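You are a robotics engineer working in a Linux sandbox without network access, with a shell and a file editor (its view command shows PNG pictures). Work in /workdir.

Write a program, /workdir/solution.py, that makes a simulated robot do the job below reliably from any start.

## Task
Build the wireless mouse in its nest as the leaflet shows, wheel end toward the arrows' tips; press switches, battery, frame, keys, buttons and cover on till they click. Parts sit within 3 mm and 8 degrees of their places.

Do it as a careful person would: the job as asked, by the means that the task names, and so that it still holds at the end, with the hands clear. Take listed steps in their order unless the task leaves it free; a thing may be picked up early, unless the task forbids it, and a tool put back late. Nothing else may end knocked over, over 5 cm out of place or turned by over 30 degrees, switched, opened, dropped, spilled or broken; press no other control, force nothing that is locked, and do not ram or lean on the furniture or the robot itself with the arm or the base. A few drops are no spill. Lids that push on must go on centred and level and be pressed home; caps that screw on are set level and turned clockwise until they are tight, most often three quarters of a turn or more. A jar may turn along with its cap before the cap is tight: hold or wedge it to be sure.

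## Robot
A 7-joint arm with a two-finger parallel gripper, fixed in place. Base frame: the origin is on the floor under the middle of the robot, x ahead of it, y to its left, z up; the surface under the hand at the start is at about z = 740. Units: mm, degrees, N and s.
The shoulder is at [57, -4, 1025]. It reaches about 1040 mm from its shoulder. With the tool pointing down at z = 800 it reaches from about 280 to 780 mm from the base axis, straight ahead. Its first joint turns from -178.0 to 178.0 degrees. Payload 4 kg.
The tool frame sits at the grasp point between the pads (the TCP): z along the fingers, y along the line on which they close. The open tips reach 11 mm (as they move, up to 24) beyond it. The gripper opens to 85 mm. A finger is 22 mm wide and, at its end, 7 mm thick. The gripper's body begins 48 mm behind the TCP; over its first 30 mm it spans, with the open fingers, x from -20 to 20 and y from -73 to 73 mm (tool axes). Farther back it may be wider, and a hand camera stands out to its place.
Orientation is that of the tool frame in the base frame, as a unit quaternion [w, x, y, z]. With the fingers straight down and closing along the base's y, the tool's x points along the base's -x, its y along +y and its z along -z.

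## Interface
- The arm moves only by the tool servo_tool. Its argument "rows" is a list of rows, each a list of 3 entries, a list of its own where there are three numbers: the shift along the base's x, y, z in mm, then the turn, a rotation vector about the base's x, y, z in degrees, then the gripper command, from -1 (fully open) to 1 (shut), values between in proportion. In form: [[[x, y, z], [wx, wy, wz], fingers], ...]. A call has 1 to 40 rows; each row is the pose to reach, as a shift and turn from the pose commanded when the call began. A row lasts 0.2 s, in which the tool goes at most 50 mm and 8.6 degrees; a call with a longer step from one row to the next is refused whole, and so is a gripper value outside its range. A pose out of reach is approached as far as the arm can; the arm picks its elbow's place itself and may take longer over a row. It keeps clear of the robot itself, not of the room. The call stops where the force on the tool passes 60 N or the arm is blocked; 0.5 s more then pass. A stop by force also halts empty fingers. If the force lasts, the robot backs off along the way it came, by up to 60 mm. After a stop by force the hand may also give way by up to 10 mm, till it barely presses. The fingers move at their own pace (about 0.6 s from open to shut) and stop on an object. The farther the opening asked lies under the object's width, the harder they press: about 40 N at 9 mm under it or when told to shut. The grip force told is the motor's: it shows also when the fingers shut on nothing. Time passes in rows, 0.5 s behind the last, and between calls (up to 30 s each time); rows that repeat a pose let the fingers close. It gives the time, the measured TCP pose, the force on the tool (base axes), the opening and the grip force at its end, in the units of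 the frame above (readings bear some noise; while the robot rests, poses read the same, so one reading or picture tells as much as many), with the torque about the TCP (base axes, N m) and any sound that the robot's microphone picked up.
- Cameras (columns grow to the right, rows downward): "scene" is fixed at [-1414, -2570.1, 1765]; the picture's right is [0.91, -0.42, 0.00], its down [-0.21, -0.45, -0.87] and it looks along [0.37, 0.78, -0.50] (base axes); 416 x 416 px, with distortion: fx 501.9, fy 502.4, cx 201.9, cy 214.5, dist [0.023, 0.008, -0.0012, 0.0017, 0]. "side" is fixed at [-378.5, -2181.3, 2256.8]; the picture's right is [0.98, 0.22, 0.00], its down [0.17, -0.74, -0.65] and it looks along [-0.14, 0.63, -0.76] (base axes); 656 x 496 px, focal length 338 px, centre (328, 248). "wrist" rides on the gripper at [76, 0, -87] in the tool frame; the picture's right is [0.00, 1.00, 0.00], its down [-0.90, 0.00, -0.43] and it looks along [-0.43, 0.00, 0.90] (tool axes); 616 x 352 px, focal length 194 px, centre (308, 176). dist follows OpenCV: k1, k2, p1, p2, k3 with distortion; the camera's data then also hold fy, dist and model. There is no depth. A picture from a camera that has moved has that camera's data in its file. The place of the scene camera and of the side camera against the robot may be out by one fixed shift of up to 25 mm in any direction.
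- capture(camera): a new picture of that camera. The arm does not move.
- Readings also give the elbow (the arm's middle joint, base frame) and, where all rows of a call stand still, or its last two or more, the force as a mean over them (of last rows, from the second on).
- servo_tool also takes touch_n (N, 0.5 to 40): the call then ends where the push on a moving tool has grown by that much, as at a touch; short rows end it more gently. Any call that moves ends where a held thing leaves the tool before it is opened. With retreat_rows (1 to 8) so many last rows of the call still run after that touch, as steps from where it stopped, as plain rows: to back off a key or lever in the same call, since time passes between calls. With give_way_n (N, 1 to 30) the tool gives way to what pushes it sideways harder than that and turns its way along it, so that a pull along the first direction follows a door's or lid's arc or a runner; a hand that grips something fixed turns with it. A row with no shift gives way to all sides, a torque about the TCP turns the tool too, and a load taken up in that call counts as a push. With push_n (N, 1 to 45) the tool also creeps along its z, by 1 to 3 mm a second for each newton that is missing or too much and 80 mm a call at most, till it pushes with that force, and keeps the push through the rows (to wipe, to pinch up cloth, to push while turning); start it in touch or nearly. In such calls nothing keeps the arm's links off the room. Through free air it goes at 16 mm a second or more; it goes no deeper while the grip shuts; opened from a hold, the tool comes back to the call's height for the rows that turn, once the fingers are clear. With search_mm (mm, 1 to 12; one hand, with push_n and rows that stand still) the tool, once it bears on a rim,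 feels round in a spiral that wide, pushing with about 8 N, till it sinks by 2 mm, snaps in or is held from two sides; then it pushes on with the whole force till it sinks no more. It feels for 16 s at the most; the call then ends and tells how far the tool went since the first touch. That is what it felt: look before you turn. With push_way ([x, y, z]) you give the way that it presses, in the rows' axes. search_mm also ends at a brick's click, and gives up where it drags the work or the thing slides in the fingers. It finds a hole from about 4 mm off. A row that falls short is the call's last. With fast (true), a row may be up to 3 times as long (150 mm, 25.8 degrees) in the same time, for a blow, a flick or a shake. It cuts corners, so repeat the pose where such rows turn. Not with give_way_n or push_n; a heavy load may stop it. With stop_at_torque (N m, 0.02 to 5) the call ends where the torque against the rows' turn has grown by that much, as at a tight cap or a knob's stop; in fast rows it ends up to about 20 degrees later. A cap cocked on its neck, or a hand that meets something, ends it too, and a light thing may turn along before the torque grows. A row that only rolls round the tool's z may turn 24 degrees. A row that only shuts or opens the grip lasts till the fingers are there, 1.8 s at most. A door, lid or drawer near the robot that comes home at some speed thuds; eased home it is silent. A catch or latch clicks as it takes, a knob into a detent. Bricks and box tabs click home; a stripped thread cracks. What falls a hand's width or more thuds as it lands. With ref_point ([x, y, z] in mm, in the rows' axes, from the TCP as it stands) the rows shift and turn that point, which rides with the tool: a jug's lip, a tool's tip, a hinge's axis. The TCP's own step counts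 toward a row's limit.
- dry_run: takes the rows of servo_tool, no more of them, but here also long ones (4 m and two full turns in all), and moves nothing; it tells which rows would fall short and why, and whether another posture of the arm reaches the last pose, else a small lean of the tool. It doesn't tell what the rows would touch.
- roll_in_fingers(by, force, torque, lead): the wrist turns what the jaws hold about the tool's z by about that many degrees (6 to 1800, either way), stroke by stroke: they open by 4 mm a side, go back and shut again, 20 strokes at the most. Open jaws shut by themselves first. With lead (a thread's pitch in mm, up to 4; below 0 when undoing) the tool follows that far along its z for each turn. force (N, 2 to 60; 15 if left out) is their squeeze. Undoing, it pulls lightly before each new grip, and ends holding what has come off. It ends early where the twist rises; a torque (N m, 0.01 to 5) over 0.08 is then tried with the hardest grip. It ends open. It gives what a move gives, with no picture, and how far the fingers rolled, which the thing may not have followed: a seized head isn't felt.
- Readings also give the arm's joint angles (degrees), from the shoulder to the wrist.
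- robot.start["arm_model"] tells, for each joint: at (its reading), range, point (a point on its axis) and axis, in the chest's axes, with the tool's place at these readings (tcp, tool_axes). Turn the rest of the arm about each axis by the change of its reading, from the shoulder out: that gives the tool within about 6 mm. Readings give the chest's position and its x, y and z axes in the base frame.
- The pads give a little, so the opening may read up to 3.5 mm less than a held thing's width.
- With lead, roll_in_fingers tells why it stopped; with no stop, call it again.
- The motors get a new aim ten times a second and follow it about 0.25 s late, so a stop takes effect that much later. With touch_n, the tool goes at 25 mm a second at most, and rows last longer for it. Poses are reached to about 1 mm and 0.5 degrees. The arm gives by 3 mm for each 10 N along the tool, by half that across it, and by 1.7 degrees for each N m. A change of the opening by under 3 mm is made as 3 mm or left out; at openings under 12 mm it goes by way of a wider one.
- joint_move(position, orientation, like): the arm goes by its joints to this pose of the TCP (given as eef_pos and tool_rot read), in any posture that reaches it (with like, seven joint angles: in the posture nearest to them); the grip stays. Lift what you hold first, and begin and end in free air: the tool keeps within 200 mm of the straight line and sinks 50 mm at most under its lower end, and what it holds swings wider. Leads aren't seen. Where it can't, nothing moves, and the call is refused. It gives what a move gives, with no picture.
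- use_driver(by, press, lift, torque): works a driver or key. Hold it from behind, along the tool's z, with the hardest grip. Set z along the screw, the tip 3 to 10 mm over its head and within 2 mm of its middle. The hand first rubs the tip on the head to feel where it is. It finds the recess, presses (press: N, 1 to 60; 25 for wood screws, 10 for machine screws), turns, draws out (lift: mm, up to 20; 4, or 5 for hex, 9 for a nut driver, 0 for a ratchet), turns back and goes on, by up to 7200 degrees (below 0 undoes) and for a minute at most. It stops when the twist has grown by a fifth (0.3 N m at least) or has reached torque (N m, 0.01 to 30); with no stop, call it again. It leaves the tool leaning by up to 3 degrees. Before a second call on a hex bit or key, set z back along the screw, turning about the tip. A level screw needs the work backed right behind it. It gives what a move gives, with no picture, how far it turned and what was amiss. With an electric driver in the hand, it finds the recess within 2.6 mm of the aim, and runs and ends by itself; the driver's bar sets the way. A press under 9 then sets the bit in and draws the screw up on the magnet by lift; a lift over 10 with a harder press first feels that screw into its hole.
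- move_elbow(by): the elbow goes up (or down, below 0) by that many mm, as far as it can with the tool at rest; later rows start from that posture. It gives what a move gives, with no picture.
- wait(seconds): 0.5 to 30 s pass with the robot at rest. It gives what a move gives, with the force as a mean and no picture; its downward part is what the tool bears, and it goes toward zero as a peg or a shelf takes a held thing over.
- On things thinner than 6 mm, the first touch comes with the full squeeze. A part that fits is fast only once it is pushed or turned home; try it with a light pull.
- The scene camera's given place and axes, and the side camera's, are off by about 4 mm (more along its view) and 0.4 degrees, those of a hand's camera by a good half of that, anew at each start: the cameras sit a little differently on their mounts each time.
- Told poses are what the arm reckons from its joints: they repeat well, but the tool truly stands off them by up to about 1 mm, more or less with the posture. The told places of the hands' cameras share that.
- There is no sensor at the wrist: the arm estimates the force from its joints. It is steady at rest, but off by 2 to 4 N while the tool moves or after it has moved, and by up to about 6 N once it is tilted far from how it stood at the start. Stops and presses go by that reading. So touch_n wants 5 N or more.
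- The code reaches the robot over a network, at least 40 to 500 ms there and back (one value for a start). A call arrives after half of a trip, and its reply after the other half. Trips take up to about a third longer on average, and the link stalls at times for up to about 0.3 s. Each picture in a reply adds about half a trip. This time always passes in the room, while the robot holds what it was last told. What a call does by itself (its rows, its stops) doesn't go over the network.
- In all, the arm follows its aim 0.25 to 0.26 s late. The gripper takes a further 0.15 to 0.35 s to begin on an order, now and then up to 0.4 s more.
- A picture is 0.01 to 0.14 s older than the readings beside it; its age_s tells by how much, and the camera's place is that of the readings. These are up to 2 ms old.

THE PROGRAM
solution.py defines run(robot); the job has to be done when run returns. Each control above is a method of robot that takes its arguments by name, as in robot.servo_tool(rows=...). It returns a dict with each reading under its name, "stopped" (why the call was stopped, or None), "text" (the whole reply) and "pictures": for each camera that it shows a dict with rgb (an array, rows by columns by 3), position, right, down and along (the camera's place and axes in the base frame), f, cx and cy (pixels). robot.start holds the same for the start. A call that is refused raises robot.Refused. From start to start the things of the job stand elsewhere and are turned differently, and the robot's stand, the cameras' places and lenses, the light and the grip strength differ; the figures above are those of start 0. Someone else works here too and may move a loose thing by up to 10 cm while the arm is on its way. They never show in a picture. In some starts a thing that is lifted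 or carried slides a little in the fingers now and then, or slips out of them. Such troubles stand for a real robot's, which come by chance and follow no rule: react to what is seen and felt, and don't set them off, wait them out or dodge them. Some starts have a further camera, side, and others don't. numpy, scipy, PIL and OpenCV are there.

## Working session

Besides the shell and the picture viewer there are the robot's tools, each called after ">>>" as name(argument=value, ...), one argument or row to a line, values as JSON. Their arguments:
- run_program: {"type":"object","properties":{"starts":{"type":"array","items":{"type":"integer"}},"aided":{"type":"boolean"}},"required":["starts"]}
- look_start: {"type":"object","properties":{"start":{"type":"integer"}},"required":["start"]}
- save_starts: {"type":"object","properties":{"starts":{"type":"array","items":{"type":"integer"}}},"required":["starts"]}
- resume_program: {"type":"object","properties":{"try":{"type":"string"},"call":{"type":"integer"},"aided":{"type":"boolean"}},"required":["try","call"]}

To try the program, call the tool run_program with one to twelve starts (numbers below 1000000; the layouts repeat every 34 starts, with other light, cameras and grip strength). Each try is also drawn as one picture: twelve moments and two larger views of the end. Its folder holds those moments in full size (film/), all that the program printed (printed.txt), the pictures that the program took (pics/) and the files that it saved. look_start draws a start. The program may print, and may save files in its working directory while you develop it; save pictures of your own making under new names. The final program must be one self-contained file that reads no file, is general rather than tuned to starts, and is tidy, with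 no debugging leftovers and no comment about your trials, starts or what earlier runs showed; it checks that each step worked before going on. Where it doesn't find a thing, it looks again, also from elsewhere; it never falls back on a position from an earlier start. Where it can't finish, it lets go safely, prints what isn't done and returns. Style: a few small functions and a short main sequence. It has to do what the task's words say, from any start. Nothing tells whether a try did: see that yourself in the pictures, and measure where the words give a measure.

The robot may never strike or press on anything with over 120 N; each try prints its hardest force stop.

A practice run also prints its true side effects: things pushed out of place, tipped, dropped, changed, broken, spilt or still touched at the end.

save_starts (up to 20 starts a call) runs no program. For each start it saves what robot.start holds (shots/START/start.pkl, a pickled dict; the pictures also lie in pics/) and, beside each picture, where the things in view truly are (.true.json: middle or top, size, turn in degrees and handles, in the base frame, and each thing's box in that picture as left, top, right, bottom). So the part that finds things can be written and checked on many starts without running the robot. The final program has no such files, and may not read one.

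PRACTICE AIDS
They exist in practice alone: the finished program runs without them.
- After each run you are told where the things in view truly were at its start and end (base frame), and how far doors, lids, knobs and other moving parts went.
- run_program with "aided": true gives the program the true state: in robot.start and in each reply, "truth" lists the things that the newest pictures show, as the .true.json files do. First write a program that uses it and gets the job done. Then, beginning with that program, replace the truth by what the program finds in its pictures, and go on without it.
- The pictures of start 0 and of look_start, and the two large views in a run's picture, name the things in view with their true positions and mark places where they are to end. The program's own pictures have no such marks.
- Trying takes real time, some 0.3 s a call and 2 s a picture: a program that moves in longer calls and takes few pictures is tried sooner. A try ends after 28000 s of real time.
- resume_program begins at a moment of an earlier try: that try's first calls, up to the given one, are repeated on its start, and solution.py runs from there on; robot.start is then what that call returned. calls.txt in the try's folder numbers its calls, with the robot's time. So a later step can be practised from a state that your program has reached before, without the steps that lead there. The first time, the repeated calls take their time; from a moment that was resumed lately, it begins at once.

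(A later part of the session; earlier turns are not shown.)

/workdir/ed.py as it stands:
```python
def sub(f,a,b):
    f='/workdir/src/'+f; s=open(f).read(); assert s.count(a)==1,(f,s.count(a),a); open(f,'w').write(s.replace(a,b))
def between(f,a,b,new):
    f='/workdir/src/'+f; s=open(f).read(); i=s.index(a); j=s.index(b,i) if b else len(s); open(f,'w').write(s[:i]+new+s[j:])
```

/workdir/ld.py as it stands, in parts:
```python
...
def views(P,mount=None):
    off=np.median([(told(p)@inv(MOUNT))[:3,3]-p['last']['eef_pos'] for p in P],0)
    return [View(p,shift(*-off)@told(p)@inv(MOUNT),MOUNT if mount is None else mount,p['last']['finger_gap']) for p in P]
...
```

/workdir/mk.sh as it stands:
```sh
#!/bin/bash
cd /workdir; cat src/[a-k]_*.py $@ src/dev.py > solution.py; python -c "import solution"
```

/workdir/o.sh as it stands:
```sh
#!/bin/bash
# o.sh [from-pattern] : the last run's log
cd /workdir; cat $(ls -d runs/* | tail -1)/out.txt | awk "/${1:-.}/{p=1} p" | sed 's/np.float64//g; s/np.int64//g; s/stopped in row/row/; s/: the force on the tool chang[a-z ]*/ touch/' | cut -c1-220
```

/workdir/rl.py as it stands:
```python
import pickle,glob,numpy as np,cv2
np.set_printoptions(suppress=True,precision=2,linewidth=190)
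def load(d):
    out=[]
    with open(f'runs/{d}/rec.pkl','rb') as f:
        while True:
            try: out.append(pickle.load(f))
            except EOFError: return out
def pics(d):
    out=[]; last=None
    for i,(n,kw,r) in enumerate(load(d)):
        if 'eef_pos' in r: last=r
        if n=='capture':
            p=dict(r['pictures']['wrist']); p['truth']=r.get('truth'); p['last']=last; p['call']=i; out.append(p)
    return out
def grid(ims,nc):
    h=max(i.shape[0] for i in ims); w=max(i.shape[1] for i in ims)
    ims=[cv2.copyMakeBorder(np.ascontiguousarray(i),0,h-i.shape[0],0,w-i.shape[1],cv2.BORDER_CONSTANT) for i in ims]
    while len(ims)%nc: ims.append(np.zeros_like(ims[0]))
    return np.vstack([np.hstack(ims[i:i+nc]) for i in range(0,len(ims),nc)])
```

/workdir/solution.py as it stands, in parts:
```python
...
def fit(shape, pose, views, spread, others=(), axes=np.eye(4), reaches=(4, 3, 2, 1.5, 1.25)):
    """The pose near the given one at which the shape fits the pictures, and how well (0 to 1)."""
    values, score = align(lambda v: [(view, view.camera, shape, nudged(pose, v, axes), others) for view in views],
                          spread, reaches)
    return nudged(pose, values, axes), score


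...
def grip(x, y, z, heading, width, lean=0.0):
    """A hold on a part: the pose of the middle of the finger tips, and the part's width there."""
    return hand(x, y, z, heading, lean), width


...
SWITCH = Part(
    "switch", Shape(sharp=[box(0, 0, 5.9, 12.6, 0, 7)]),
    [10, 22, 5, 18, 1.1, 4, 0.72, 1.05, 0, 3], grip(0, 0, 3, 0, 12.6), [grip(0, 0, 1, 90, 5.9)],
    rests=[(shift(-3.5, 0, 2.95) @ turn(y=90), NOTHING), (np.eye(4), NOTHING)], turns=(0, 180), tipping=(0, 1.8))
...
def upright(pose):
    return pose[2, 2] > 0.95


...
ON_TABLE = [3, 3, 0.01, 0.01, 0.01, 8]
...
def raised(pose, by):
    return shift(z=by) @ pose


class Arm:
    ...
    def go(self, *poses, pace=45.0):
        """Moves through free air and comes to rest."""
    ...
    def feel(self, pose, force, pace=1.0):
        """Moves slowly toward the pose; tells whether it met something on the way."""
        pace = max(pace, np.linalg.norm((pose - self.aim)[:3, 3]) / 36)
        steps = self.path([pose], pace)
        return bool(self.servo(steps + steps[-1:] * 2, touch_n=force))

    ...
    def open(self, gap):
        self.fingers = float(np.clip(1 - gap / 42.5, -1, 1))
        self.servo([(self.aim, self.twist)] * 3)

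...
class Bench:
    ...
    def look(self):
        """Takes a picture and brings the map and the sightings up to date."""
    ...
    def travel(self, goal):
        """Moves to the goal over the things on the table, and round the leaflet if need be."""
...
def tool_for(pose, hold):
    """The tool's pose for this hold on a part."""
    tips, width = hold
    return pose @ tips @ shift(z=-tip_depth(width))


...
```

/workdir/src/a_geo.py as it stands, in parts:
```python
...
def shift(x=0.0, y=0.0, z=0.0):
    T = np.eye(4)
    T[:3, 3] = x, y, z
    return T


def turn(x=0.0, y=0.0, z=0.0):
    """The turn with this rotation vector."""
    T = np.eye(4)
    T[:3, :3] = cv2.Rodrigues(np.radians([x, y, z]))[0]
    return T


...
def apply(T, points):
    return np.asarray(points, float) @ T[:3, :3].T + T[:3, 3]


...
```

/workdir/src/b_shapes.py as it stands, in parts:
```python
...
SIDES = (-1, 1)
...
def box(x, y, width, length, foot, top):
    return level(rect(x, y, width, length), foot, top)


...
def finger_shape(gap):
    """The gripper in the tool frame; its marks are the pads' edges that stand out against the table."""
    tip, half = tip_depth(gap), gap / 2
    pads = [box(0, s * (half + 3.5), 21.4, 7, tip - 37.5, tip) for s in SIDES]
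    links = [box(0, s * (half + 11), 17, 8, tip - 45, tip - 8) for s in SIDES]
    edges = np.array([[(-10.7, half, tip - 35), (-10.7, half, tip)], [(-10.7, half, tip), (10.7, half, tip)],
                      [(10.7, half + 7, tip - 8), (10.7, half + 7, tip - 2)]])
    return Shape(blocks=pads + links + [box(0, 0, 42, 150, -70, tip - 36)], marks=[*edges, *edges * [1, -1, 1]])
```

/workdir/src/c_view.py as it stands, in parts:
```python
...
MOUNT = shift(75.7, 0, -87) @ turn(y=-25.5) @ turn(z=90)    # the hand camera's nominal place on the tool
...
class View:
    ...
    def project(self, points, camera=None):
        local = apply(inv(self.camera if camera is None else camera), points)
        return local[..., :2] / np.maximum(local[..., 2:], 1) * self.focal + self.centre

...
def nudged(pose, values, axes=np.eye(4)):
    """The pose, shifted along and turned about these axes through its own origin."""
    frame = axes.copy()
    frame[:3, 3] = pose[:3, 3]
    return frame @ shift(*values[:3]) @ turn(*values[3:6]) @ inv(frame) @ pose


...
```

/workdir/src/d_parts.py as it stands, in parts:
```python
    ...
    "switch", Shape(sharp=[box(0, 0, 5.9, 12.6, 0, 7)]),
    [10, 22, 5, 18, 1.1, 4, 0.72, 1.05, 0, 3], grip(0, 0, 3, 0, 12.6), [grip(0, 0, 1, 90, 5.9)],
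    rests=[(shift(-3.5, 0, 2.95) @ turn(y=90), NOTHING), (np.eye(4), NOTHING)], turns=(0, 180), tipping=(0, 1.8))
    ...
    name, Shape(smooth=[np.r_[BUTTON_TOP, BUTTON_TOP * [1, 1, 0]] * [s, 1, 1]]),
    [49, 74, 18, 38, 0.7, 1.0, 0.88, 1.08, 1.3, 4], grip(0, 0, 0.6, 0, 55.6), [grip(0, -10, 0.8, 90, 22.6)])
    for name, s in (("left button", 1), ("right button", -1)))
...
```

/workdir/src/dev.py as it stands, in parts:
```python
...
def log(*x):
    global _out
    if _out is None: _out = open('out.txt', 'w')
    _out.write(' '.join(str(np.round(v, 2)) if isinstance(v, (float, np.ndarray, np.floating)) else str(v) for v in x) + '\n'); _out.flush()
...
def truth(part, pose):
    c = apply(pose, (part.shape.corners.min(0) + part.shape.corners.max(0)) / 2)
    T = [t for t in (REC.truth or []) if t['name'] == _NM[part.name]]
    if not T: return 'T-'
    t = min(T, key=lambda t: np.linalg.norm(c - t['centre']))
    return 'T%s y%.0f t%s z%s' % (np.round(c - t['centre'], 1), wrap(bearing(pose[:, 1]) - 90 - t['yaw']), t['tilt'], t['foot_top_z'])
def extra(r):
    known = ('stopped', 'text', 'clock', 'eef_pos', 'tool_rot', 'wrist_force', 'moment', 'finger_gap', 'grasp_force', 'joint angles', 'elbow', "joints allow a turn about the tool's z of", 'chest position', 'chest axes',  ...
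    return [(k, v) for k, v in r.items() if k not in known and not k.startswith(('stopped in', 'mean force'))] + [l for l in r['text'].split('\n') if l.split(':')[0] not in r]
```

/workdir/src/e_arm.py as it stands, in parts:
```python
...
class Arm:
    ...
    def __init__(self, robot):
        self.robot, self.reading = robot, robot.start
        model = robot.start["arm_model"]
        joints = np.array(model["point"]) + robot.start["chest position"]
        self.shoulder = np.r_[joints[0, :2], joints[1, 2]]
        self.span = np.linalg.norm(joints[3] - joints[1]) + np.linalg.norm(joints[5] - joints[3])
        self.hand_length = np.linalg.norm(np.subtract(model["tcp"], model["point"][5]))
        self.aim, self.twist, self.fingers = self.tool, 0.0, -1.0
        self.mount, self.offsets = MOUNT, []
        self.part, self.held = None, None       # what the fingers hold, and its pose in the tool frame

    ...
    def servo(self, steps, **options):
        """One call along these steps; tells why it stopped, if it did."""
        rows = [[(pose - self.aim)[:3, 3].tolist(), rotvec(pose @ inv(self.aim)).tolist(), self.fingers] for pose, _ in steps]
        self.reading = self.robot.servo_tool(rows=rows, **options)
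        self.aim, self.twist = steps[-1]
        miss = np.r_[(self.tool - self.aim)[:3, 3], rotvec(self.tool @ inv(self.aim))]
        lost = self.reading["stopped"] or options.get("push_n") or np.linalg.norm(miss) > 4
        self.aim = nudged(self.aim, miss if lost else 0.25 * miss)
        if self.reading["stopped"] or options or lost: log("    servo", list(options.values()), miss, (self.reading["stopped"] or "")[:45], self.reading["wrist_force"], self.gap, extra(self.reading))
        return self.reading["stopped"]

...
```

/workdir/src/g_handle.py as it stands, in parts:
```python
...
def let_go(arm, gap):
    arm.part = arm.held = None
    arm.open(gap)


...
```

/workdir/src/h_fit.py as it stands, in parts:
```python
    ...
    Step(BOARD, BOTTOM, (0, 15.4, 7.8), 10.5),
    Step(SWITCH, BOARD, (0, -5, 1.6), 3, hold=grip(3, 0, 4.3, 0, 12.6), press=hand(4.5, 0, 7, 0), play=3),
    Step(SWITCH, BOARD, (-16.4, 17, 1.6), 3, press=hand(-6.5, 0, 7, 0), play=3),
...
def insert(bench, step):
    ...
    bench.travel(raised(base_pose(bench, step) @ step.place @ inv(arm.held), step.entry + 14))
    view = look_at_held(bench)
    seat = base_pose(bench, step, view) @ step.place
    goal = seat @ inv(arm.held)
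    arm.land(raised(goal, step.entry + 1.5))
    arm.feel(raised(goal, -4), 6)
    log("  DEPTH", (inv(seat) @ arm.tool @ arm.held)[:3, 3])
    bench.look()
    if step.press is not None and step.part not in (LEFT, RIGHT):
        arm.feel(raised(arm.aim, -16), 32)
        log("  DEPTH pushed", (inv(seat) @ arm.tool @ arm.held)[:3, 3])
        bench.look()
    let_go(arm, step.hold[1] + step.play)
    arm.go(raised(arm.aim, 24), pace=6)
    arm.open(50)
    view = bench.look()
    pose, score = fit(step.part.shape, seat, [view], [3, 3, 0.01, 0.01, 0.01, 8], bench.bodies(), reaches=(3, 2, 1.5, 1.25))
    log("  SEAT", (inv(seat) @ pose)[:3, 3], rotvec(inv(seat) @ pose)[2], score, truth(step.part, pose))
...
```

>>> run_program(
  starts=[5],
  aided=true,
)

```text
start 5: the program ran to its end; ended at 196 s after 116 calls; force stops 0; side effects: mouse switch2 is still touched; picture: runs/015_start5/film.png
truly, at the start (base frame, mm): mouse bottom middle [400.0, -112.0, 749.0], turned 117.0 degrees; mouse board middle [467.0, 130.0, 757.0], turned -83.0 degrees; scroll wheel middle [603.0, 294.0, 758.0], turned -25.0 degrees; brass weight middle [530.0, 111.0, 747.0], turned -101.0 degrees; brass weight middle [614.0, -159.0, 747.0], turned 99.0 degrees; brass weight middle [538.0, -251.0, 747.0], turned -130.0 degrees; micro switch middle [404.0, 232.0, 743.0], turned -62.0 degrees; micro switch middle [505.0, -81.0, 743.0], turned 71.0 degrees; battery pack middle [524.0, -303.0, 746.0], turned 108.0 degrees; mouse frame middle [628.0, -74.0, 748.0], turned -91.0 degrees; speed key middle [393.0, 9.0, 743.0], turned -106.0 degrees; speed key middle [528.0, -176.0, 743.0], turned -104.0 degrees; left mouse button middle [434.0, -349.0, 748.0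], turned 81.0 degrees; right mouse button middle [634.0, -264.0, 748.0], turned -146.0 degrees; palm cover middle [294.0, -221.0, 748.0], turned -48.0 degrees; trackball board middle [544.0, -385.0, 757.0], turned -90.0 degrees
truly, at the end (base frame, mm): mouse bottom middle [534.0, 30.0, 759.0], turned -90.0 degrees; sensor lens middle [531.0, 30.0, 759.0], turned -91.0 degrees; mouse board middle [550.0, 30.0, 763.0], turned -90.0 degrees; brass weight middle [614.0, -159.0, 747.0], turned 99.0 degrees; micro switch middle [505.0, -81.0, 765.0], turned -174.0 degrees; mouse frame middle [628.0, -74.0, 748.0], turned -91.0 degrees; speed key middle [393.0, 9.0, 743.0], turned -106.0 degrees; left mouse button middle [434.0, -349.0, 748.0], turned 81.0 degrees; right mouse button middle [634.0, -264.0, 748.0], turned -146.0 degrees; palm cover middle [294.0, -221.0, 748.0], turned -48.0 degrees; board rest middle [459.0, 129.0, 746.0], turned -83.0 degrees; mouse leaflet middle [819.0, -5.0, 873.0], turned -95.0 degrees; board rest middle [544.0, -385.0, 746.0], turned -90.0 degrees; red ball middle [649.0, -385.0, 765.0], turned -90.0 degrees; ball stand middle [649.0, -385.0, 744.0], turned -90.0 degrees; roller holder middle [569.0, -490.0, 748.0], turned -90.0 degrees
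6, in fit
    values, score = align(lambda v: [(view, view.camera, shape, nudged(pose, v, axes), others) for view in views],
                    ~~~~~^^^^^^^^^^^^^^^^^^^^^^^^^^^^^^^^^^^^^^^^^^^^^^^^^^^^^^^^^^^^^^^^^^^^^^^^^^^^^^^^^^^^^^^^^
                          spread, reaches)
                          ^^^^^^^^^^^^^^^^
  File "solution.py", line 251, in align
    pairs.append(view.match(shape, pose, others, reach))
                 ~~~~~~~~~~^^^^^^^^^^^^^^^^^^^^^^^^^^^^
  File "solution.py", line 223, in match
    raise Trouble("it is out of sight")
<run_path>.Trouble: it is out of sight
```

```bash
cd /workdir; ./o.sh "== switch"
```

```text
== switch call 107
  examine switch [14.34  9.25  2.04  0.86  0.56] {'switch': 0.84} [502.91 -83.84 743.58] 58.72 T[-0.3  0.1  0.6] y-12 t90 z[740.0, 746.0]
  white [0.54 0.  ]
  best [(24.9), (68), (0)]
  hover [ 0.35 -0.2  -0.  ] 0.8 0.91 both [ 0.24 -0.15  0.01] 0.5 0.86
    servo [8] [-0.05  0.05 -0.03  0.1   0.06  0.12]  [-2.3, 1.0, -0.5] 25.3 []
  grip 12.8 12.6 [0.07 0.02 0.07] 26.0 [-2.4, 0.9, -0.6]
Traceback (most recent call last):
  File "solution.py", line 1022, in run
    try: _run(REC)
         ~~~~^^^^^
  File "solution.py", line 996, in run
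    install(bench, step)
    ~~~~~~~^^^^^^^^^^^^^
  File "solution.py", line 985, in install
    pose, view = make_ready(bench, step.part, step.hold)
                 ~~~~~~~~~~^^^^^^^^^^^^^^^^^^^^^^^^^^^^^
  File "solution.py", line 900, in make_ready
    take(bench, part, pose, view, best[0], best[2])
    ~~~~^^^^^^^^^^^^^^^^^^^^^^^^^^^^^^^^^^^^^^^^^^^
  File "solution.py", line 786, in take
    look_at_held(bench)
    ~~~~~~~~~~~~^^^^^^^
  File "solution.py", line 745, in look_at_held
    pose, score = fit(arm.part.shape, view.tool @ arm.held, [view], IN_HAND, axes=view.tool, reaches=(3, 2, 1.5, 1.25))
                  ~~~^^^^^^^^^^^^^^^^^^^^^^^^^^^^^^^^^^^^^^^^^^^^^^^^^^^^^^^^^^^^^^^^^^^^^^^^^^^^^^^^^^^^^^^^^^^^^^^^^^
  File "solution.py", line 276, in fit
    values, score = align(lambda v: [(view, view.camera, shape, nudged(pose, v, axes), others) for view in views],
                    ~~~~~^^^^^^^^^^^^^^^^^^^^^^^^^^^^^^^^^^^^^^^^^^^^^^^^^^^^^^^^^^^^^^^^^^^^^^^^^^^^^^^^^^^^^^^^^
  File "solution.py", line 251, in align
    pairs.append(view.match(shape, pose, others, reach))
                 ~~~~~~~~~~^^^^^^^^^^^^^^^^^^^^^^^^^^^^
  File "solution.py", line 223, in match
    raise Trouble("it is out of sight")
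<run_path>.Trouble: it is out of sight
```

```bash
cd /workdir; cat > c5.py <<'E'
from ld import *
d=sys.argv[1]; P=pics(d); calls=[int(a) for a in sys.argv[2:]]
ims=[]
for p in P:
    if p['call'] in calls or (not calls and p is P[-1]):
        ims.append(cv2.resize(p['rgb'][40:240,208:408,::-1],None,fx=3,fy=3,interpolation=cv2.INTER_CUBIC))
cv2.imwrite('v/a.png',grid(ims,min(len(ims),2)))
print([p['call'] for p in P])
E
python c5.py 015_start5 113 116 
```

```text
[3, 5, 7, 9, 11, 13, 15, 17, 19, 21, 23, 25, 27, 29, 32, 34, 36, 38, 40, 42, 45, 48, 52, 55, 58, 62, 64, 67, 71, 74, 83, 87, 89, 92, 96, 98, 103, 107, 109, 112, 116]
```

View /workdir/v/a.png

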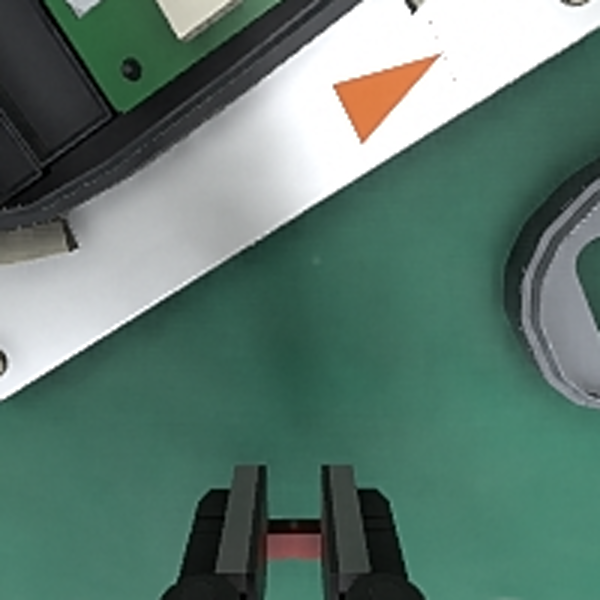

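```bash
cd /workdir; cat > c6.py <<'E'
from ld import *
P=pics('015_start5'); V=dict(zip([p['call'] for p in P],views(P,MOUNT@shift(.8,.3,.85)@turn(.22,.25,.3))))
ims=[]
for c in (116,112,52):
    v=V[c]; im=cv2.resize(np.clip(v.rgb[150:352,208:408,::-1]*1.6,0,255).astype(np.uint8),None,fx=2,fy=2,interpolation=cv2.INTER_CUBIC)
    for h in v.fingers.hulls:
        uv=(v.project(apply(v.tool,h.points))-[208,150]+.5)*2
        cv2.polylines(im,[cv2.convexHull(uv.astype(np.int32))],True,(0,255,255),1)
    ims.append(im)
cv2.imwrite('v/a.png',grid(ims,3))
E
python c6.py
```

```text
(no output)
```

View /workdir/v/a.png

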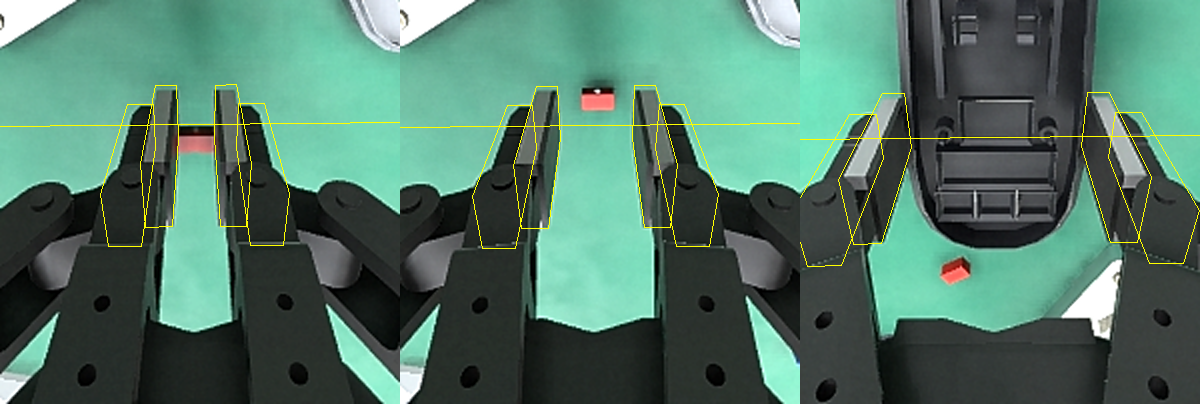

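```bash
cd /workdir; python - <<'E'
from ed import *
sub('b_shapes.py','''    edges = np.array([[(-10.7''','''    knuckles = [box(0, s * (half + 34), 39, 70, -70, tip - 46) for s in SIDES]
    edges = np.array([[(-10.7''')
sub('b_shapes.py','pads + links + [box(0, 0, 42, 150, -70, tip - 36)]','pads + links + knuckles + [box(0, 0, 42, 150, -70, -46)]')
E
./mk.sh; python c6.py
```

```text
(no output)
```

>>> run_program(
  starts=[5],
  aided=true,
)

```text
start 5: the program ran to its end; ended at 278 s after 167 calls; force stops 0; side effects: mouse switch2 is still touched; picture: runs/016_start5/film.png
truly, at the start (base frame, mm): mouse bottom middle [400.0, -112.0, 749.0], turned 117.0 degrees; mouse board middle [467.0, 130.0, 757.0], turned -83.0 degrees; scroll wheel middle [603.0, 294.0, 758.0], turned -25.0 degrees; brass weight middle [530.0, 111.0, 747.0], turned -101.0 degrees; brass weight middle [614.0, -159.0, 747.0], turned 99.0 degrees; brass weight middle [538.0, -251.0, 747.0], turned -130.0 degrees; micro switch middle [404.0, 232.0, 743.0], turned -62.0 degrees; micro switch middle [505.0, -81.0, 743.0], turned 71.0 degrees; battery pack middle [524.0, -303.0, 746.0], turned 108.0 degrees; mouse frame middle [628.0, -74.0, 748.0], turned -91.0 degrees; speed key middle [393.0, 9.0, 743.0], turned -106.0 degrees; speed key middle [528.0, -176.0, 743.0], turned -104.0 degrees; left mouse button middle [434.0, -349.0, 748.0], turned 81.0 degrees; right mouse button middle [634.0, -264.0, 748.0], turned -146.0 degrees; palm cover middle [294.0, -221.0, 748.0], turned -48.0 degrees; trackball board middle [544.0, -385.0, 757.0], turned -90.0 degrees
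truly, at the end (base frame, mm): mouse bottom middle [534.0, 30.0, 759.0], turned -90.0 degrees; sensor lens middle [531.0, 30.0, 759.0], turned -90.0 degrees; mouse board middle [550.0, 30.0, 763.0], turned -90.0 degrees; brass weight middle [614.0, -159.0, 747.0], turned 99.0 degrees; brass weight middle [538.0, -251.0, 747.0], turned -130.0 degrees; battery pack middle [524.0, -303.0, 746.0], turned 108.0 degrees; mouse frame middle [628.0, -74.0, 748.0], turned -91.0 degrees; speed key middle [528.0, -176.0, 743.0], turned -104.0 degrees; left mouse button middle [434.0, -349.0, 748.0], turned 81.0 degrees; right mouse button middle [634.0, -264.0, 748.0], turned -146.0 degrees; board rest middle [459.0, 129.0, 746.0], turned -83.0 degrees; mouse leaflet middle [819.0, -5.0, 873.0], turned -95.0 degrees; board rest middle [544.0, -385.0, 746.0], turned -90.0 degrees; red ball middle [649.0, -385.0, 765.0], turned -90.0 degrees; roller holder middle [569.0, -490.0, 748.0], turned -90.0 degrees
Traceback (most recent call last):
  File "solution.py", line 1023, in run
    try: _run(REC)
         ~~~~^^^^^
  File "solution.py", line 997, in run
    install(bench, step)
    ~~~~~~~^^^^^^^^^^^^^
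  File "solution.py", line 987, in install
    take(bench, step.part, pose, view, step.hold)
    ~~~~^^^^^^^^^^^^^^^^^^^^^^^^^^^^^^^^^^^^^^^^^
  File "solution.py", line 784, in take
    raise Trouble("the fingers missed it")
<run_path>.Trouble: the fingers missed it
```

```bash
cd /workdir; ./o.sh "== switch"
```

```text
== switch call 139
  examine switch [14.4   9.16  2.08  0.86  0.55] {'switch': 0.81} [502.82 -83.93 743.49] 58.18 T[-0.3  0.   0.5] y-13 t90 z[740.0, 746.0]
  white [0.14 0.  ]
  white [0.14 0.  ]
  white [ 0.14 -0.01]
  best [(24.9), (68), (0)]
  hover [ 0.08  0.08 -0.  ] 1.32 0.86 both [ 0.04 -0.   -0.12] 1.02 0.84
    servo [8] [-0.07  0.49  0.29 -0.06  0.1   0.04]  [-0.4, 0.5, -1.9] 25.3 []
  grip 12.8 12.6 [-0.39  0.31  0.39] 25.6 [-0.8, 0.6, -1.9]
  held [-0.72 -0.03  0.  ] [-0.    0.02 -0.06] 0.82 12.8 z 765.09 T[-0.4 -0.6 -0.9] y-91 t90 z[763.0, 769.0]
  spot [540.   -88.   740.54] 25 68
  held [0.05 0.01 0.  ] [ 0.   -0.   -0.08] 0.81 12.8 z 771.85 T[ 1.4 -0.7  0.1] y-179 t22 z[770.0, 779.0]
    servo [5] [ 0.24 -0.16  2.69  0.01 -0.47  0.06] row 11: the force on the tool chan [2.1, 5.6, -1.3] 12.8 []
  examine switch [14.52  8.36  1.83  0.85  0.58] {'switch': 0.9} [537.9  -87.99 740.54] -166.2 T[-0.1  0.   0. ] y-0 t0 z[740.0, 747.0]
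  white [1.05 0.  ]
  options [[5.2, 0.0], [0.8, 180.0]]
  hover [0.16 0.21 0.  ] 0.45 0.94 both [-0.01  0.12 -0.21] 0.34 0.89
    servo [8] [-0.3   0.63  0.28 -0.01  0.11 -0.25]  [-1.3, 1.5, -1.2] 25.0 []
  grip 0.0 12.6 [-0.13  0.11  1.78] 15.8 [0.0, 2.3, 0.7]
Traceback (most recent call last):
  File "solution.py", line 1023, in run
    try: _run(REC)
         ~~~~^^^^^
  File "solution.py", line 997, in run
    install(bench, step)
    ~~~~~~~^^^^^^^^^^^^^
  File "solution.py", line 987, in install
    take(bench, step.part, pose, view, step.hold)
    ~~~~^^^^^^^^^^^^^^^^^^^^^^^^^^^^^^^^^^^^^^^^^
  File "solution.py", line 784, in take
    raise Trouble("the fingers missed it")
<run_path>.Trouble: the fingers missed it
```

```bash
cd /workdir; python - <<'E'
from ed import *
between('dev.py','class Rec:','_run = run','''RESUME = None
class Rec:
    def __init__(s, r):
        s._r = r; s.start = r.start; s.Refused = r.Refused; s.n = 0; s.f = open('rec.pkl', 'wb'); s.old = []
        if RESUME:
            with open('/workdir/runs/%s/rec.pkl' % RESUME[0], 'rb') as f: s.old = [_pk.load(f) for _ in range(RESUME[1] + 1)]
            s.start = s.old[0][2]
        s.truth = s.start.get('truth')
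        _pk.dump(('start', {}, s.start), s.f)
    def __getattr__(s, name):
        def call(**kw):
            if s.n + 1 < len(s.old):
                assert s.old[s.n + 1][0] == name, ('replay differs', s.n + 1, name)
                out = s.old[s.n + 1][2]
                if s.n + 2 == len(s.old): log('#### live after', s.n + 1)
            else: out = getattr(s._r, name)(**kw)
            s.n += 1
            if out.get('truth') is not None: s.truth = out['truth']
            _pk.dump((name, kw, out), s.f); s.f.flush()
            return out
        return call
''')
E
cat > mk.sh <<'E'
#!/bin/bash
# R="016_start5,160" ./mk.sh [extra.py] : R makes the program replay that try's first calls (for resume_program)
cd /workdir; cat src/[a-k]_*.py $@ src/dev.py > solution.py
[ -n "$R" ] && echo "RESUME = ('${R%,*}', ${R#*,})" >> solution.py
python -c "import solution"
E
tail -12 runs/016_start5/calls.txt
cat > src/x_grip.py <<'E'

_take = take
def take(bench, part, pose, above, hold, skew=0):
    if not (part is SWITCH and upright(pose)): return _take(bench, part, pose, above, hold, skew)
    arm = bench.arm
    arm.open(0)
    for x, y in ((25, 0), (9, 0), (0, 0)):
        t = tool_for(pose, grip(x, y, 0, 0, 0))
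        bench.travel(raised(t, 14)); arm.feel(raised(t, -3), 5, pace=0.5)
        log('TOUCH', x, (arm.tool - t)[:3, 3]); arm.go(raised(t, 14))
    for z, ramp in ((3, ()), (3.5, ()), (4, (16, 12, 8)), (4.5, (16, 12, 8)), (4.5, (16, 12, 8, 0)), (5, (16, 12, 8))):
        arm.open(24); t = tool_for(pose, grip(3, 0, z, 0, 12.6)); arm.go(raised(t, 10)); arm.go(t, pace=3)
        gaps = []
        for g in ramp or (0,): arm.open(g); gaps.append((arm.gap, arm.reading['grasp_force']))
        log('GRIP', z, gaps, (arm.tool - t)[:3, 3])
        arm.go(raised(t, 10), pace=4); bench.look(); log('   up', arm.gap, truth(part, raised(pose, 10))); arm.go(t, pace=3)
        arm.open(24); arm.go(raised(t, 26)); v = bench.look()
        pose = fit(part.shape, pose, [v], ON_TABLE, reaches=(5, 3, 2, 1.5, 1.25))[0]
    raise SystemExit
E
R=016_start5,162 ./mk.sh src/x_grip.py; sed -i 's/raise SystemExit/raise Trouble("end")/' solution.py src/x_grip.py
```

```text
156 257.7 s capture
157 259.7 s servo_tool
158 262.4 s servo_tool
159 264.1 s servo_tool
160 265.9 s servo_tool
161 269.9 s servo_tool
162 270.0 s capture
163 271.5 s servo_tool
164 273.7 s servo_tool
165 273.8 s capture
166 276.8 s servo_tool
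167 278.4 s servo_tool
```

>>> resume_program(
  try="016_start5",
  call=162,
  aided=true,
)

```text
start 5: the program ran to its end; ended at 367 s after 62 calls; force stops 0; side effects: none; picture: runs/017_start5/film.png
truly, at the start (base frame, mm): mouse bottom middle [400.0, -112.0, 749.0], turned 117.0 degrees; mouse board middle [467.0, 130.0, 757.0], turned -83.0 degrees; scroll wheel middle [603.0, 294.0, 758.0], turned -25.0 degrees; brass weight middle [530.0, 111.0, 747.0], turned -101.0 degrees; brass weight middle [614.0, -159.0, 747.0], turned 99.0 degrees; brass weight middle [538.0, -251.0, 747.0], turned -130.0 degrees; micro switch middle [404.0, 232.0, 743.0], turned -62.0 degrees; micro switch middle [505.0, -81.0, 743.0], turned 71.0 degrees; battery pack middle [524.0, -303.0, 746.0], turned 108.0 degrees; mouse frame middle [628.0, -74.0, 748.0], turned -91.0 degrees; speed key middle [393.0, 9.0, 743.0], turned -106.0 degrees; speed key middle [528.0, -176.0, 743.0], turned -104.0 degrees; left mouse button middle [434.0, -349.0, 748.0], turned 81.0 degrees; right mouse button middle [634.0, -264.0, 748.0], turned -146.0 degrees; palm cover middle [294.0, -221.0, 748.0], turned -48.0 degrees; trackball board middle [544.0, -385.0, 757.0], turned -90.0 degrees
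truly, at the end (base frame, mm): mouse bottom middle [534.0, 30.0, 759.0], turned -90.0 degrees; sensor lens middle [531.0, 30.0, 759.0], turned -90.0 degrees; mouse board middle [550.0, 30.0, 763.0], turned -90.0 degrees; brass weight middle [530.0, 111.0, 747.0], turned -101.0 degrees; brass weight middle [614.0, -159.0, 747.0], turned 99.0 degrees; brass weight middle [538.0, -251.0, 747.0], turned -130.0 degrees; battery pack middle [524.0, -303.0, 746.0], turned 108.0 degrees; mouse frame middle [629.0, -74.0, 748.0], turned -90.0 degrees; speed key middle [528.0, -176.0, 743.0], turned -104.0 degrees; left mouse button middle [434.0, -349.0, 748.0], turned 81.0 degrees; right mouse button middle [634.0, -264.0, 748.0], turned -146.0 degrees; board rest middle [459.0, 129.0, 746.0], turned -83.0 degrees; mouse leaflet middle [819.0, -5.0, 873.0], turned -95.0 degrees; trackball board middle [544.0, -385.0, 757.0], turned -90.0 degrees; board rest middle [544.0, -385.0, 746.0], turned -90.0 degrees; red ball middle [649.0, -385.0, 765.0], turned -90.0 degrees
, line 997, in run
    install(bench, step)
    ~~~~~~~^^^^^^^^^^^^^
  File "solution.py", line 987, in install
    take(bench, step.part, pose, view, step.hold)
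    ~~~~^^^^^^^^^^^^^^^^^^^^^^^^^^^^^^^^^^^^^^^^^
  File "solution.py", line 1013, in take
    arm.go(raised(t, 10), pace=4); bench.look(); log('   up', arm.gap, truth(part, raised(pose, 10))); arm.go(t, pace=3)
    ~~~~~~^^^^^^^^^^^^^^^^^^^^^^^
  File "solution.py", line 493, in go
    raise Trouble(self.reading["stopped"])
<run_path>.Trouble: stopped in row 4: the held thing left the tool; the commanded pose is now the measured one
```

```bash
cd /workdir; ./o.sh "####"
```

```text
#### live after 162
  examine switch [14.52  8.36  1.83  0.85  0.58] {'switch': 0.9} [537.9  -87.99 740.54] -166.2 T[-0.1  0.   0. ] y-0 t0 z[740.0, 747.0]
  white [1.05 0.  ]
  options [[5.2, 0.0], [0.8, 180.0]]
    servo [5] [-0.48  0.02 14.74 -0.11 -0.01 -0.14] row 10: the force on the tool chan [0.1, 1.4, -1.2] 0.0 []
TOUCH 25 [-0.48  0.02 11.74]
    servo [5] [0.46 0.04 9.14 0.23 0.03 0.33] row 22: the force on the tool chan [0.5, -0.3, 1.9] 0.0 []
TOUCH 9 [0.46 0.04 6.14]
    servo [5] [-0.1   0.09  9.24 -0.36  0.07 -0.25] row 21: the force on the tool chan [-1.0, 1.3, -0.7] 0.0 []
TOUCH 0 [-0.1   0.09  6.24]
GRIP 3 [(12.8, 26.2)] [0.18 0.27 0.37]
   up 12.8 T[-0.1  0.   0. ] y180 t0 z[750.0, 757.0]
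GRIP 3.5 [(12.8, 25.9)] [-0.04  0.14 -0.33]
   up 12.8 T[-0.2  0.5 -1. ] y180 t1 z[751.0, 759.0]
GRIP 4 [(15.7, 0.0), (12.8, 2.0), (12.8, 14.9)] [ 0.1   0.07 -0.33]
   up 12.8 T[-0.   0.2  0. ] y179 t1 z[751.0, 758.0]
GRIP 4.5 [(16.0, 0.0), (12.5, 0.1), (8.0, 0.0)] [ 0.72 -0.27  1.67]
   up 8.3 T[ 0.3  0.5 10. ] y-179 t0 z[740.0, 747.0]
GRIP 4.5 [(15.7, 0.0), (11.5, 0.1), (6.7, 0.2), (0.0, 16.2)] [0.59 0.2  1.57]
    servo [] [-0.31  0.3  -1.43 -0.21 -0.14  0.19] row 4: the held thing left the too [-1.5, 1.2, -0.7] 0.0 []
Traceback (most recent call last):
  File "solution.py", line 1052, in run
    try: _run(REC)
         ~~~~^^^^^
  File "solution.py", line 997, in run
    install(bench, step)
    ~~~~~~~^^^^^^^^^^^^^
  File "solution.py", line 987, in install
    take(bench, step.part, pose, view, step.hold)
    ~~~~^^^^^^^^^^^^^^^^^^^^^^^^^^^^^^^^^^^^^^^^^
  File "solution.py", line 1013, in take
    arm.go(raised(t, 10), pace=4); bench.look(); log('   up', arm.gap, truth(part, raised(pose, 10))); arm.go(t, pace=3)
    ~~~~~~^^^^^^^^^^^^^^^^^^^^^^^
  File "solution.py", line 493, in go
    raise Trouble(self.reading["stopped"])
<run_path>.Trouble: row 4: the held thing left the tool; the commanded pose is now the measured one
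```

```bash
cd /workdir
python - <<'E'
from ed import *
sub('h_fit.py','grip(3, 0, 4.3, 0, 12.6)','grip(3, 0, 3, 0, 12.6)')
sub('d_parts.py','grip(0, 0, 3, 0, 12.6), [grip(0, 0, 1, 90, 5.9)]','grip(0, 0, 2.6, 0, 12.6), [grip(0, 0, 1, 90, 5.9)]')
sub('d_parts.py','grip(0, 0, 0.6, 0, 55.6)','grip(0, 0, 0, 0, 55.6)')
E
R=016_start5,162 ./mk.sh
```

```text
(no output)
```

>>> resume_program(
  try="016_start5",
  call=162,
  aided=true,
)

```text
start 5: the program ran to its end; ended at 308 s after 18 calls; force stops 0; side effects: none; picture: runs/018_start5/film.png
truly, at the start (base frame, mm): mouse bottom middle [400.0, -112.0, 749.0], turned 117.0 degrees; mouse board middle [467.0, 130.0, 757.0], turned -83.0 degrees; scroll wheel middle [603.0, 294.0, 758.0], turned -25.0 degrees; brass weight middle [530.0, 111.0, 747.0], turned -101.0 degrees; brass weight middle [614.0, -159.0, 747.0], turned 99.0 degrees; brass weight middle [538.0, -251.0, 747.0], turned -130.0 degrees; micro switch middle [404.0, 232.0, 743.0], turned -62.0 degrees; micro switch middle [505.0, -81.0, 743.0], turned 71.0 degrees; battery pack middle [524.0, -303.0, 746.0], turned 108.0 degrees; mouse frame middle [628.0, -74.0, 748.0], turned -91.0 degrees; speed key middle [393.0, 9.0, 743.0], turned -106.0 degrees; speed key middle [528.0, -176.0, 743.0], turned -104.0 degrees; left mouse button middle [434.0, -349.0, 748.0], turned 81.0 degrees; right mouse button middle [634.0, -264.0, 748.0], turned -146.0 degrees; palm cover middle [294.0, -221.0, 748.0], turned -48.0 degrees; trackball board middle [544.0, -385.0, 757.0], turned -90.0 degrees
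truly, at the end (base frame, mm): mouse bottom middle [534.0, 30.0, 759.0], turned -90.0 degrees; sensor lens middle [530.0, 30.0, 759.0], turned -90.0 degrees; mouse board middle [549.0, 30.0, 763.0], turned -90.0 degrees; brass weight middle [530.0, 111.0, 747.0], turned -101.0 degrees; micro switch middle [544.0, 30.0, 764.0], turned 88.0 degrees; mouse frame middle [628.0, -74.0, 748.0], turned -91.0 degrees; speed key middle [393.0, 9.0, 743.0], turned -106.0 degrees; left mouse button middle [434.0, -349.0, 748.0], turned 81.0 degrees; right mouse button middle [634.0, -264.0, 748.0], turned -146.0 degrees; board rest middle [459.0, 129.0, 746.0], turned -83.0 degrees; mouse leaflet middle [819.0, -5.0, 873.0], turned -95.0 degrees; board rest middle [544.0, -385.0, 746.0], turned -90.0 degrees; red ball middle [649.0, -385.0, 765.0], turned -90.0 degrees
Traceback (most recent call last):
  File "solution.py", line 1033, in run
    try: _run(REC)
         ~~~~^^^^^
  File "solution.py", line 997, in run
    install(bench, step)
    ~~~~~~~^^^^^^^^^^^^^
  File "solution.py", line 988, in install
    insert(bench, step)
    ~~~~~~^^^^^^^^^^^^^
  File "solution.py", line 963, in insert
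    arm.go(raised(arm.aim, 24), pace=6)
    ~~~~~~^^^^^^^^^^^^^^^^^^^^^^^^^^^^^
  File "solution.py", line 495, in go
    raise Trouble("the arm fell short")
<run_path>.Trouble: the arm fell short
```

```bash
cd /workdir; ./o.sh "####"
```

```text
#### live after 162
  examine switch [14.52  8.36  1.83  0.85  0.58] {'switch': 0.9} [537.9  -87.99 740.54] -166.2 T[-0.1  0.   0. ] y-0 t0 z[740.0, 747.0]
  white [1.05 0.  ]
  options [[5.2, 0.0], [0.8, 180.0]]
  hover [0.06 0.57 0.  ] 0.47 0.87 both [-0.06  0.26 -0.23] 0.56 0.82
    servo [8] [-0.35 -0.32 -0.3  -0.    0.   -0.11]  [-0.4, 0.3, -1.3] 25.0 []
  grip 12.8 12.6 [ 0.4  -0.13 -0.2 ] 25.6 [-0.2, 0.4, -1.0]
  held [-0.29  0.03  0.  ] [-0.    0.01  0.05] 0.8 12.8 z 762.83 T[-0.2  0.6  0.3] y-180 t0 z[762.0, 769.0]
  held [0.04 0.14 0.  ] [ 0.02  0.01 -0.03] 0.8 12.8 z 776.68 T[-0.6 -0.6  0.2] y180 t0 z[776.0, 784.0]
  base board [ 0.25 -0.36 -0.  ] 0.49 0.78 in nest [-0.02 15.2   7.8 ] 0.3
    servo [6] [ 0.87  0.1   5.56 -0.02  0.14  0.28] row 8 touch[-1.0, 2.2, -1.1] 12.8 []
  DEPTH [-0.09  0.79  1.56]
    servo [32] [ 0.9  -0.5  15.    0.41 -0.4  -0.24]  [-6.3, 3.1, 27.3] 12.8 []
  DEPTH pushed [0.22 1.9  0.58]
    servo [] [ -2.12   0.73 -15.6   -0.43   0.1   -0.  ]  [-0.7, 0.9, -1.6] 16.0 []
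Traceback (most recent call last):
  File "solution.py", line 1033, in run
    try: _run(REC)
         ~~~~^^^^^
  File "solution.py", line 997, in run
    install(bench, step)
    ~~~~~~~^^^^^^^^^^^^^
  File "solution.py", line 988, in install
    insert(bench, step)
    ~~~~~~^^^^^^^^^^^^^
  File "solution.py", line 963, in insert
    arm.go(raised(arm.aim, 24), pace=6)
    ~~~~~~^^^^^^^^^^^^^^^^^^^^^^^^^^^^^
  File "solution.py", line 495, in go
    raise Trouble("the arm fell short")
<run_path>.Trouble: the arm fell short
```

```bash
cd /workdir; python - <<'E'
from ed import *
between('e_arm.py','        lost = self.reading','        return self.reading["stopped"]','''        if self.reading["stopped"] or np.linalg.norm(miss) < 3:
            self.aim = nudged(self.aim, miss if self.reading["stopped"] else 0.25 * miss)
        if self.reading["stopped"] or options or np.linalg.norm(miss) > 3 or extra(self.reading): log("    servo", list(options.values()), miss[:3], (self.reading["stopped"] or "")[:45], self.reading["wrist_force"], self.gap, extra(self.reading) or "")
''')
between('h_fit.py','    if step.press is not None and step.part not','    let_go(','')
sub('h_fit.py','arm.feel(raised(arm.aim, -16), 32)','arm.feel(raised(arm.aim, -30), 32)')
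E
R=018_start5,175 ./mk.sh; tail -8 runs/018_start5/calls.txt
```

```text
173 294.4 s servo_tool
174 295.6 s servo_tool
175 297.9 s servo_tool
176 298.1 s capture
177 302.6 s servo_tool
178 302.8 s capture
179 305.6 s servo_tool
180 307.6 s servo_tool
```

```bash
cd /workdir; R=018_start5,176 ./mk.sh
```

```text
(no output)
```

>>> resume_program(
  try="018_start5",
  call=176,
  aided=true,
)

```text
start 5: the program ran to its end; ended at 351 s after 24 calls; force stops 0; side effects: mouse switch1 is still touched; picture: runs/019_start5/film.png
truly, at the start (base frame, mm): mouse bottom middle [400.0, -112.0, 749.0], turned 117.0 degrees; mouse board middle [467.0, 130.0, 757.0], turned -83.0 degrees; scroll wheel middle [603.0, 294.0, 758.0], turned -25.0 degrees; brass weight middle [530.0, 111.0, 747.0], turned -101.0 degrees; brass weight middle [614.0, -159.0, 747.0], turned 99.0 degrees; brass weight middle [538.0, -251.0, 747.0], turned -130.0 degrees; micro switch middle [404.0, 232.0, 743.0], turned -62.0 degrees; micro switch middle [505.0, -81.0, 743.0], turned 71.0 degrees; battery pack middle [524.0, -303.0, 746.0], turned 108.0 degrees; mouse frame middle [628.0, -74.0, 748.0], turned -91.0 degrees; speed key middle [393.0, 9.0, 743.0], turned -106.0 degrees; speed key middle [528.0, -176.0, 743.0], turned -104.0 degrees; left mouse button middle [434.0, -349.0, 748.0], turned 81.0 degrees; right mouse button middle [634.0, -264.0, 748.0], turned -146.0 degrees; palm cover middle [294.0, -221.0, 748.0], turned -48.0 degrees; trackball board middle [544.0, -385.0, 757.0], turned -90.0 degrees
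truly, at the end (base frame, mm): mouse bottom middle [534.0, 30.0, 759.0], turned -90.0 degrees; sensor lens middle [531.0, 30.0, 759.0], turned -90.0 degrees; mouse board middle [550.0, 30.0, 763.0], turned -90.0 degrees; scroll wheel middle [603.0, 294.0, 758.0], turned -25.0 degrees; brass weight middle [530.0, 111.0, 747.0], turned -101.0 degrees; micro switch middle [460.0, 242.0, 802.0], turned -138.0 degrees; micro switch middle [545.0, 30.0, 763.0], turned 90.0 degrees; mouse frame middle [628.0, -74.0, 748.0], turned -91.0 degrees; left mouse button middle [434.0, -349.0, 748.0], turned 81.0 degrees; right mouse button middle [634.0, -264.0, 748.0], turned -146.0 degrees; board rest middle [459.0, 129.0, 746.0], turned -83.0 degrees; wheel stand middle [604.0, 294.0, 750.0], turned -115.0 degrees; mouse leaflet middle [819.0, -5.0, 873.0], turned -95.0 degrees
 pose, view = make_ready(bench, step.part, step.hold)
                 ~~~~~~~~~~^^^^^^^^^^^^^^^^^^^^^^^^^^^^^
  File "solution.py", line 902, in make_ready
    near, fresh = apply(set_down(bench, best[1]), part.middle), True
                        ~~~~~~~~^^^^^^^^^^^^^^^^
  File "solution.py", line 871, in set_down
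    bench.travel(raised(tool, 30))
    ~~~~~~~~~~~~^^^^^^^^^^^^^^^^^^
  File "solution.py", line 675, in travel
    return arm.go(*poses)
           ~~~~~~^^^^^^^^
  File "solution.py", line 495, in go
    raise Trouble("the arm fell short")
<run_path>.Trouble: the arm fell short
```

```bash
cd /workdir; ./o.sh "####"
```

```text
#### live after 176
  SEAT [-0.4  0.4  0. ] 0.69 0.73 T[-0.7 -0.  -0.6] y-179 t0 z[761.0, 768.0]
    servo [6] [ 0.15 -0.16  6.64] row 12: the force on the tool chan [0.6, 0.4, 0.6] 0.0 
  TOP [ 0.15 -0.16  0.64]
    servo [32] [-0.3 -0.4 28.5] row 19: the force on the tool chan [-1.5, 0.2, 1.7] 0.0 [('heard', 'snap')]
  TOP pushed [-0.15 -0.56 -0.86]
  SEAT [-0.11  0.67  0.  ] -0.43 0.85 T[-0.4 -0.3  0.4] y180 t0 z[760.0, 767.0]
== switch call 187
  examine switch [14.51  9.34  2.16  0.85  0.6 ] {'switch': 0.81} [400.55 233.78 743.49] -43.12 T[-0.9 -0.6  0.5] y19 t90 z[740.0, 746.0]
  white [-0.06  0.  ]
  white [-0.06  0.52]
  best [(26.1), (68), (0)]
  hover [ 0.26  0.26 -0.  ] -0.46 0.9 both [0.15 0.16 0.03] -0.93 0.83
    servo [8] [ 0.57 -0.15 -0.56]  [-2.0, 0.0, -0.4] 25.0 
  grip 12.8 12.6 [ 0.44 -0.22 -0.36] 26.1 [-2.0, 0.0, -1.0]
  held [0.12 0.03 0.  ] [ 0.01 -0.01 -0.32] 0.82 12.8 z 765.79 T[-0.8  0.4  0.8] y-11 t90 z[762.0, 768.0]
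  spot [492.   232.   740.54] -25 68
    servo [] [-19.52   3.07   0.07]  [1.6, 2.7, -1.0] 12.8 [('out of reach, approached as far as the arm can', 'row 16 (row 16: joint 4 at its end (1 is at the shoulder); short by 3.0 mm and 7.0 degrees)')]
    servo [] [-22.19   3.84  33.8 ]  [1.6, 2.0, -0.5] 12.8 [('out of reach, approached as far as the arm can', 'row 1 (row 1: joint 4 at its end (1 is at the shoulder); short by 3.0 mm and 7.0 degrees)')]
Traceback (most recent call last):
  File "solution.py", line 1029, in run
    try: _run(REC)
         ~~~~^^^^^
  File "solution.py", line 993, in run
    install(bench, step)
    ~~~~~~~^^^^^^^^^^^^^
  File "solution.py", line 982, in install
    pose, view = make_ready(bench, step.part, step.hold)
                 ~~~~~~~~~~^^^^^^^^^^^^^^^^^^^^^^^^^^^^^
  File "solution.py", line 902, in make_ready
    near, fresh = apply(set_down(bench, best[1]), part.middle), True
                        ~~~~~~~~^^^^^^^^^^^^^^^^
  File "solution.py", line 871, in set_down
    bench.travel(raised(tool, 30))
    ~~~~~~~~~~~~^^^^^^^^^^^^^^^^^^
  File "solution.py", line 675, in travel
    return arm.go(*poses)
           ~~~~~~^^^^^^^^
  File "solution.py", line 495, in go
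    raise Trouble("the arm fell short")
<run_path>.Trouble: the arm fell short
```

```bash
cd /workdir; python - <<'E'
from rl import *
L=load('019_start5'); print(L[0][2]['arm_model']['range']); print(L[-1][2]['joint angles'], L[-1][2]['eef_pos']); print(L[-1][2]['text'])
from ed import *
sub('e_arm.py','270 <','310 <')
E
R=019_start5,197 ./mk.sh; tail -5 runs/019_start5/calls.txt
```

```text
[[-175.0, 175.0], [-126.0, 126.0], [-175.0, 175.0], [2.0, 145.0], [-175.0, 175.0], [-117.0, 117.0], [-175.0, 175.0]]
[-24.4, 74.4, -73.6, 144.9, -33.4, -66.2, 81.2] [452.8, 234.9, 824.7]
clock: 351.2
eef_pos: [452.8, 234.9, 824.7]
tool_rot: [-0.144, 0.853, 0.327, 0.38]
wrist_force: [1.6, 2.0, -0.5]
moment: [-0.29, 0.1, 0.12]
finger_gap: 12.8
grasp_force: 25.8
joint angles: [-24.4, 74.4, -73.6, 144.9, -33.4, -66.2, 81.2]
elbow: [424.2, -176.0, 1143.8]
out of reach, approached as far as the arm can: row 1 (row 1: joint 4 at its end (1 is at the shoulder); short by 3.0 mm and 7.0 degrees)
joints allow a turn about the tool's z of: [300.0, -110.0]
chest position: [-0.1, 0.1, 1024.8]
chest axes: [[1.0, 0.0, 0.0], [0.0, 1.0, 0.0], [0.0, 0.0, 1.0]]
196 344.1 s servo_tool
197 345.7 s servo_tool
198 345.8 s capture
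199 350.2 s servo_tool
200 351.2 s servo_tool
```

```bash
cd /workdir; R=019_start5,198 ./mk.sh
```

```text
(no output)
```

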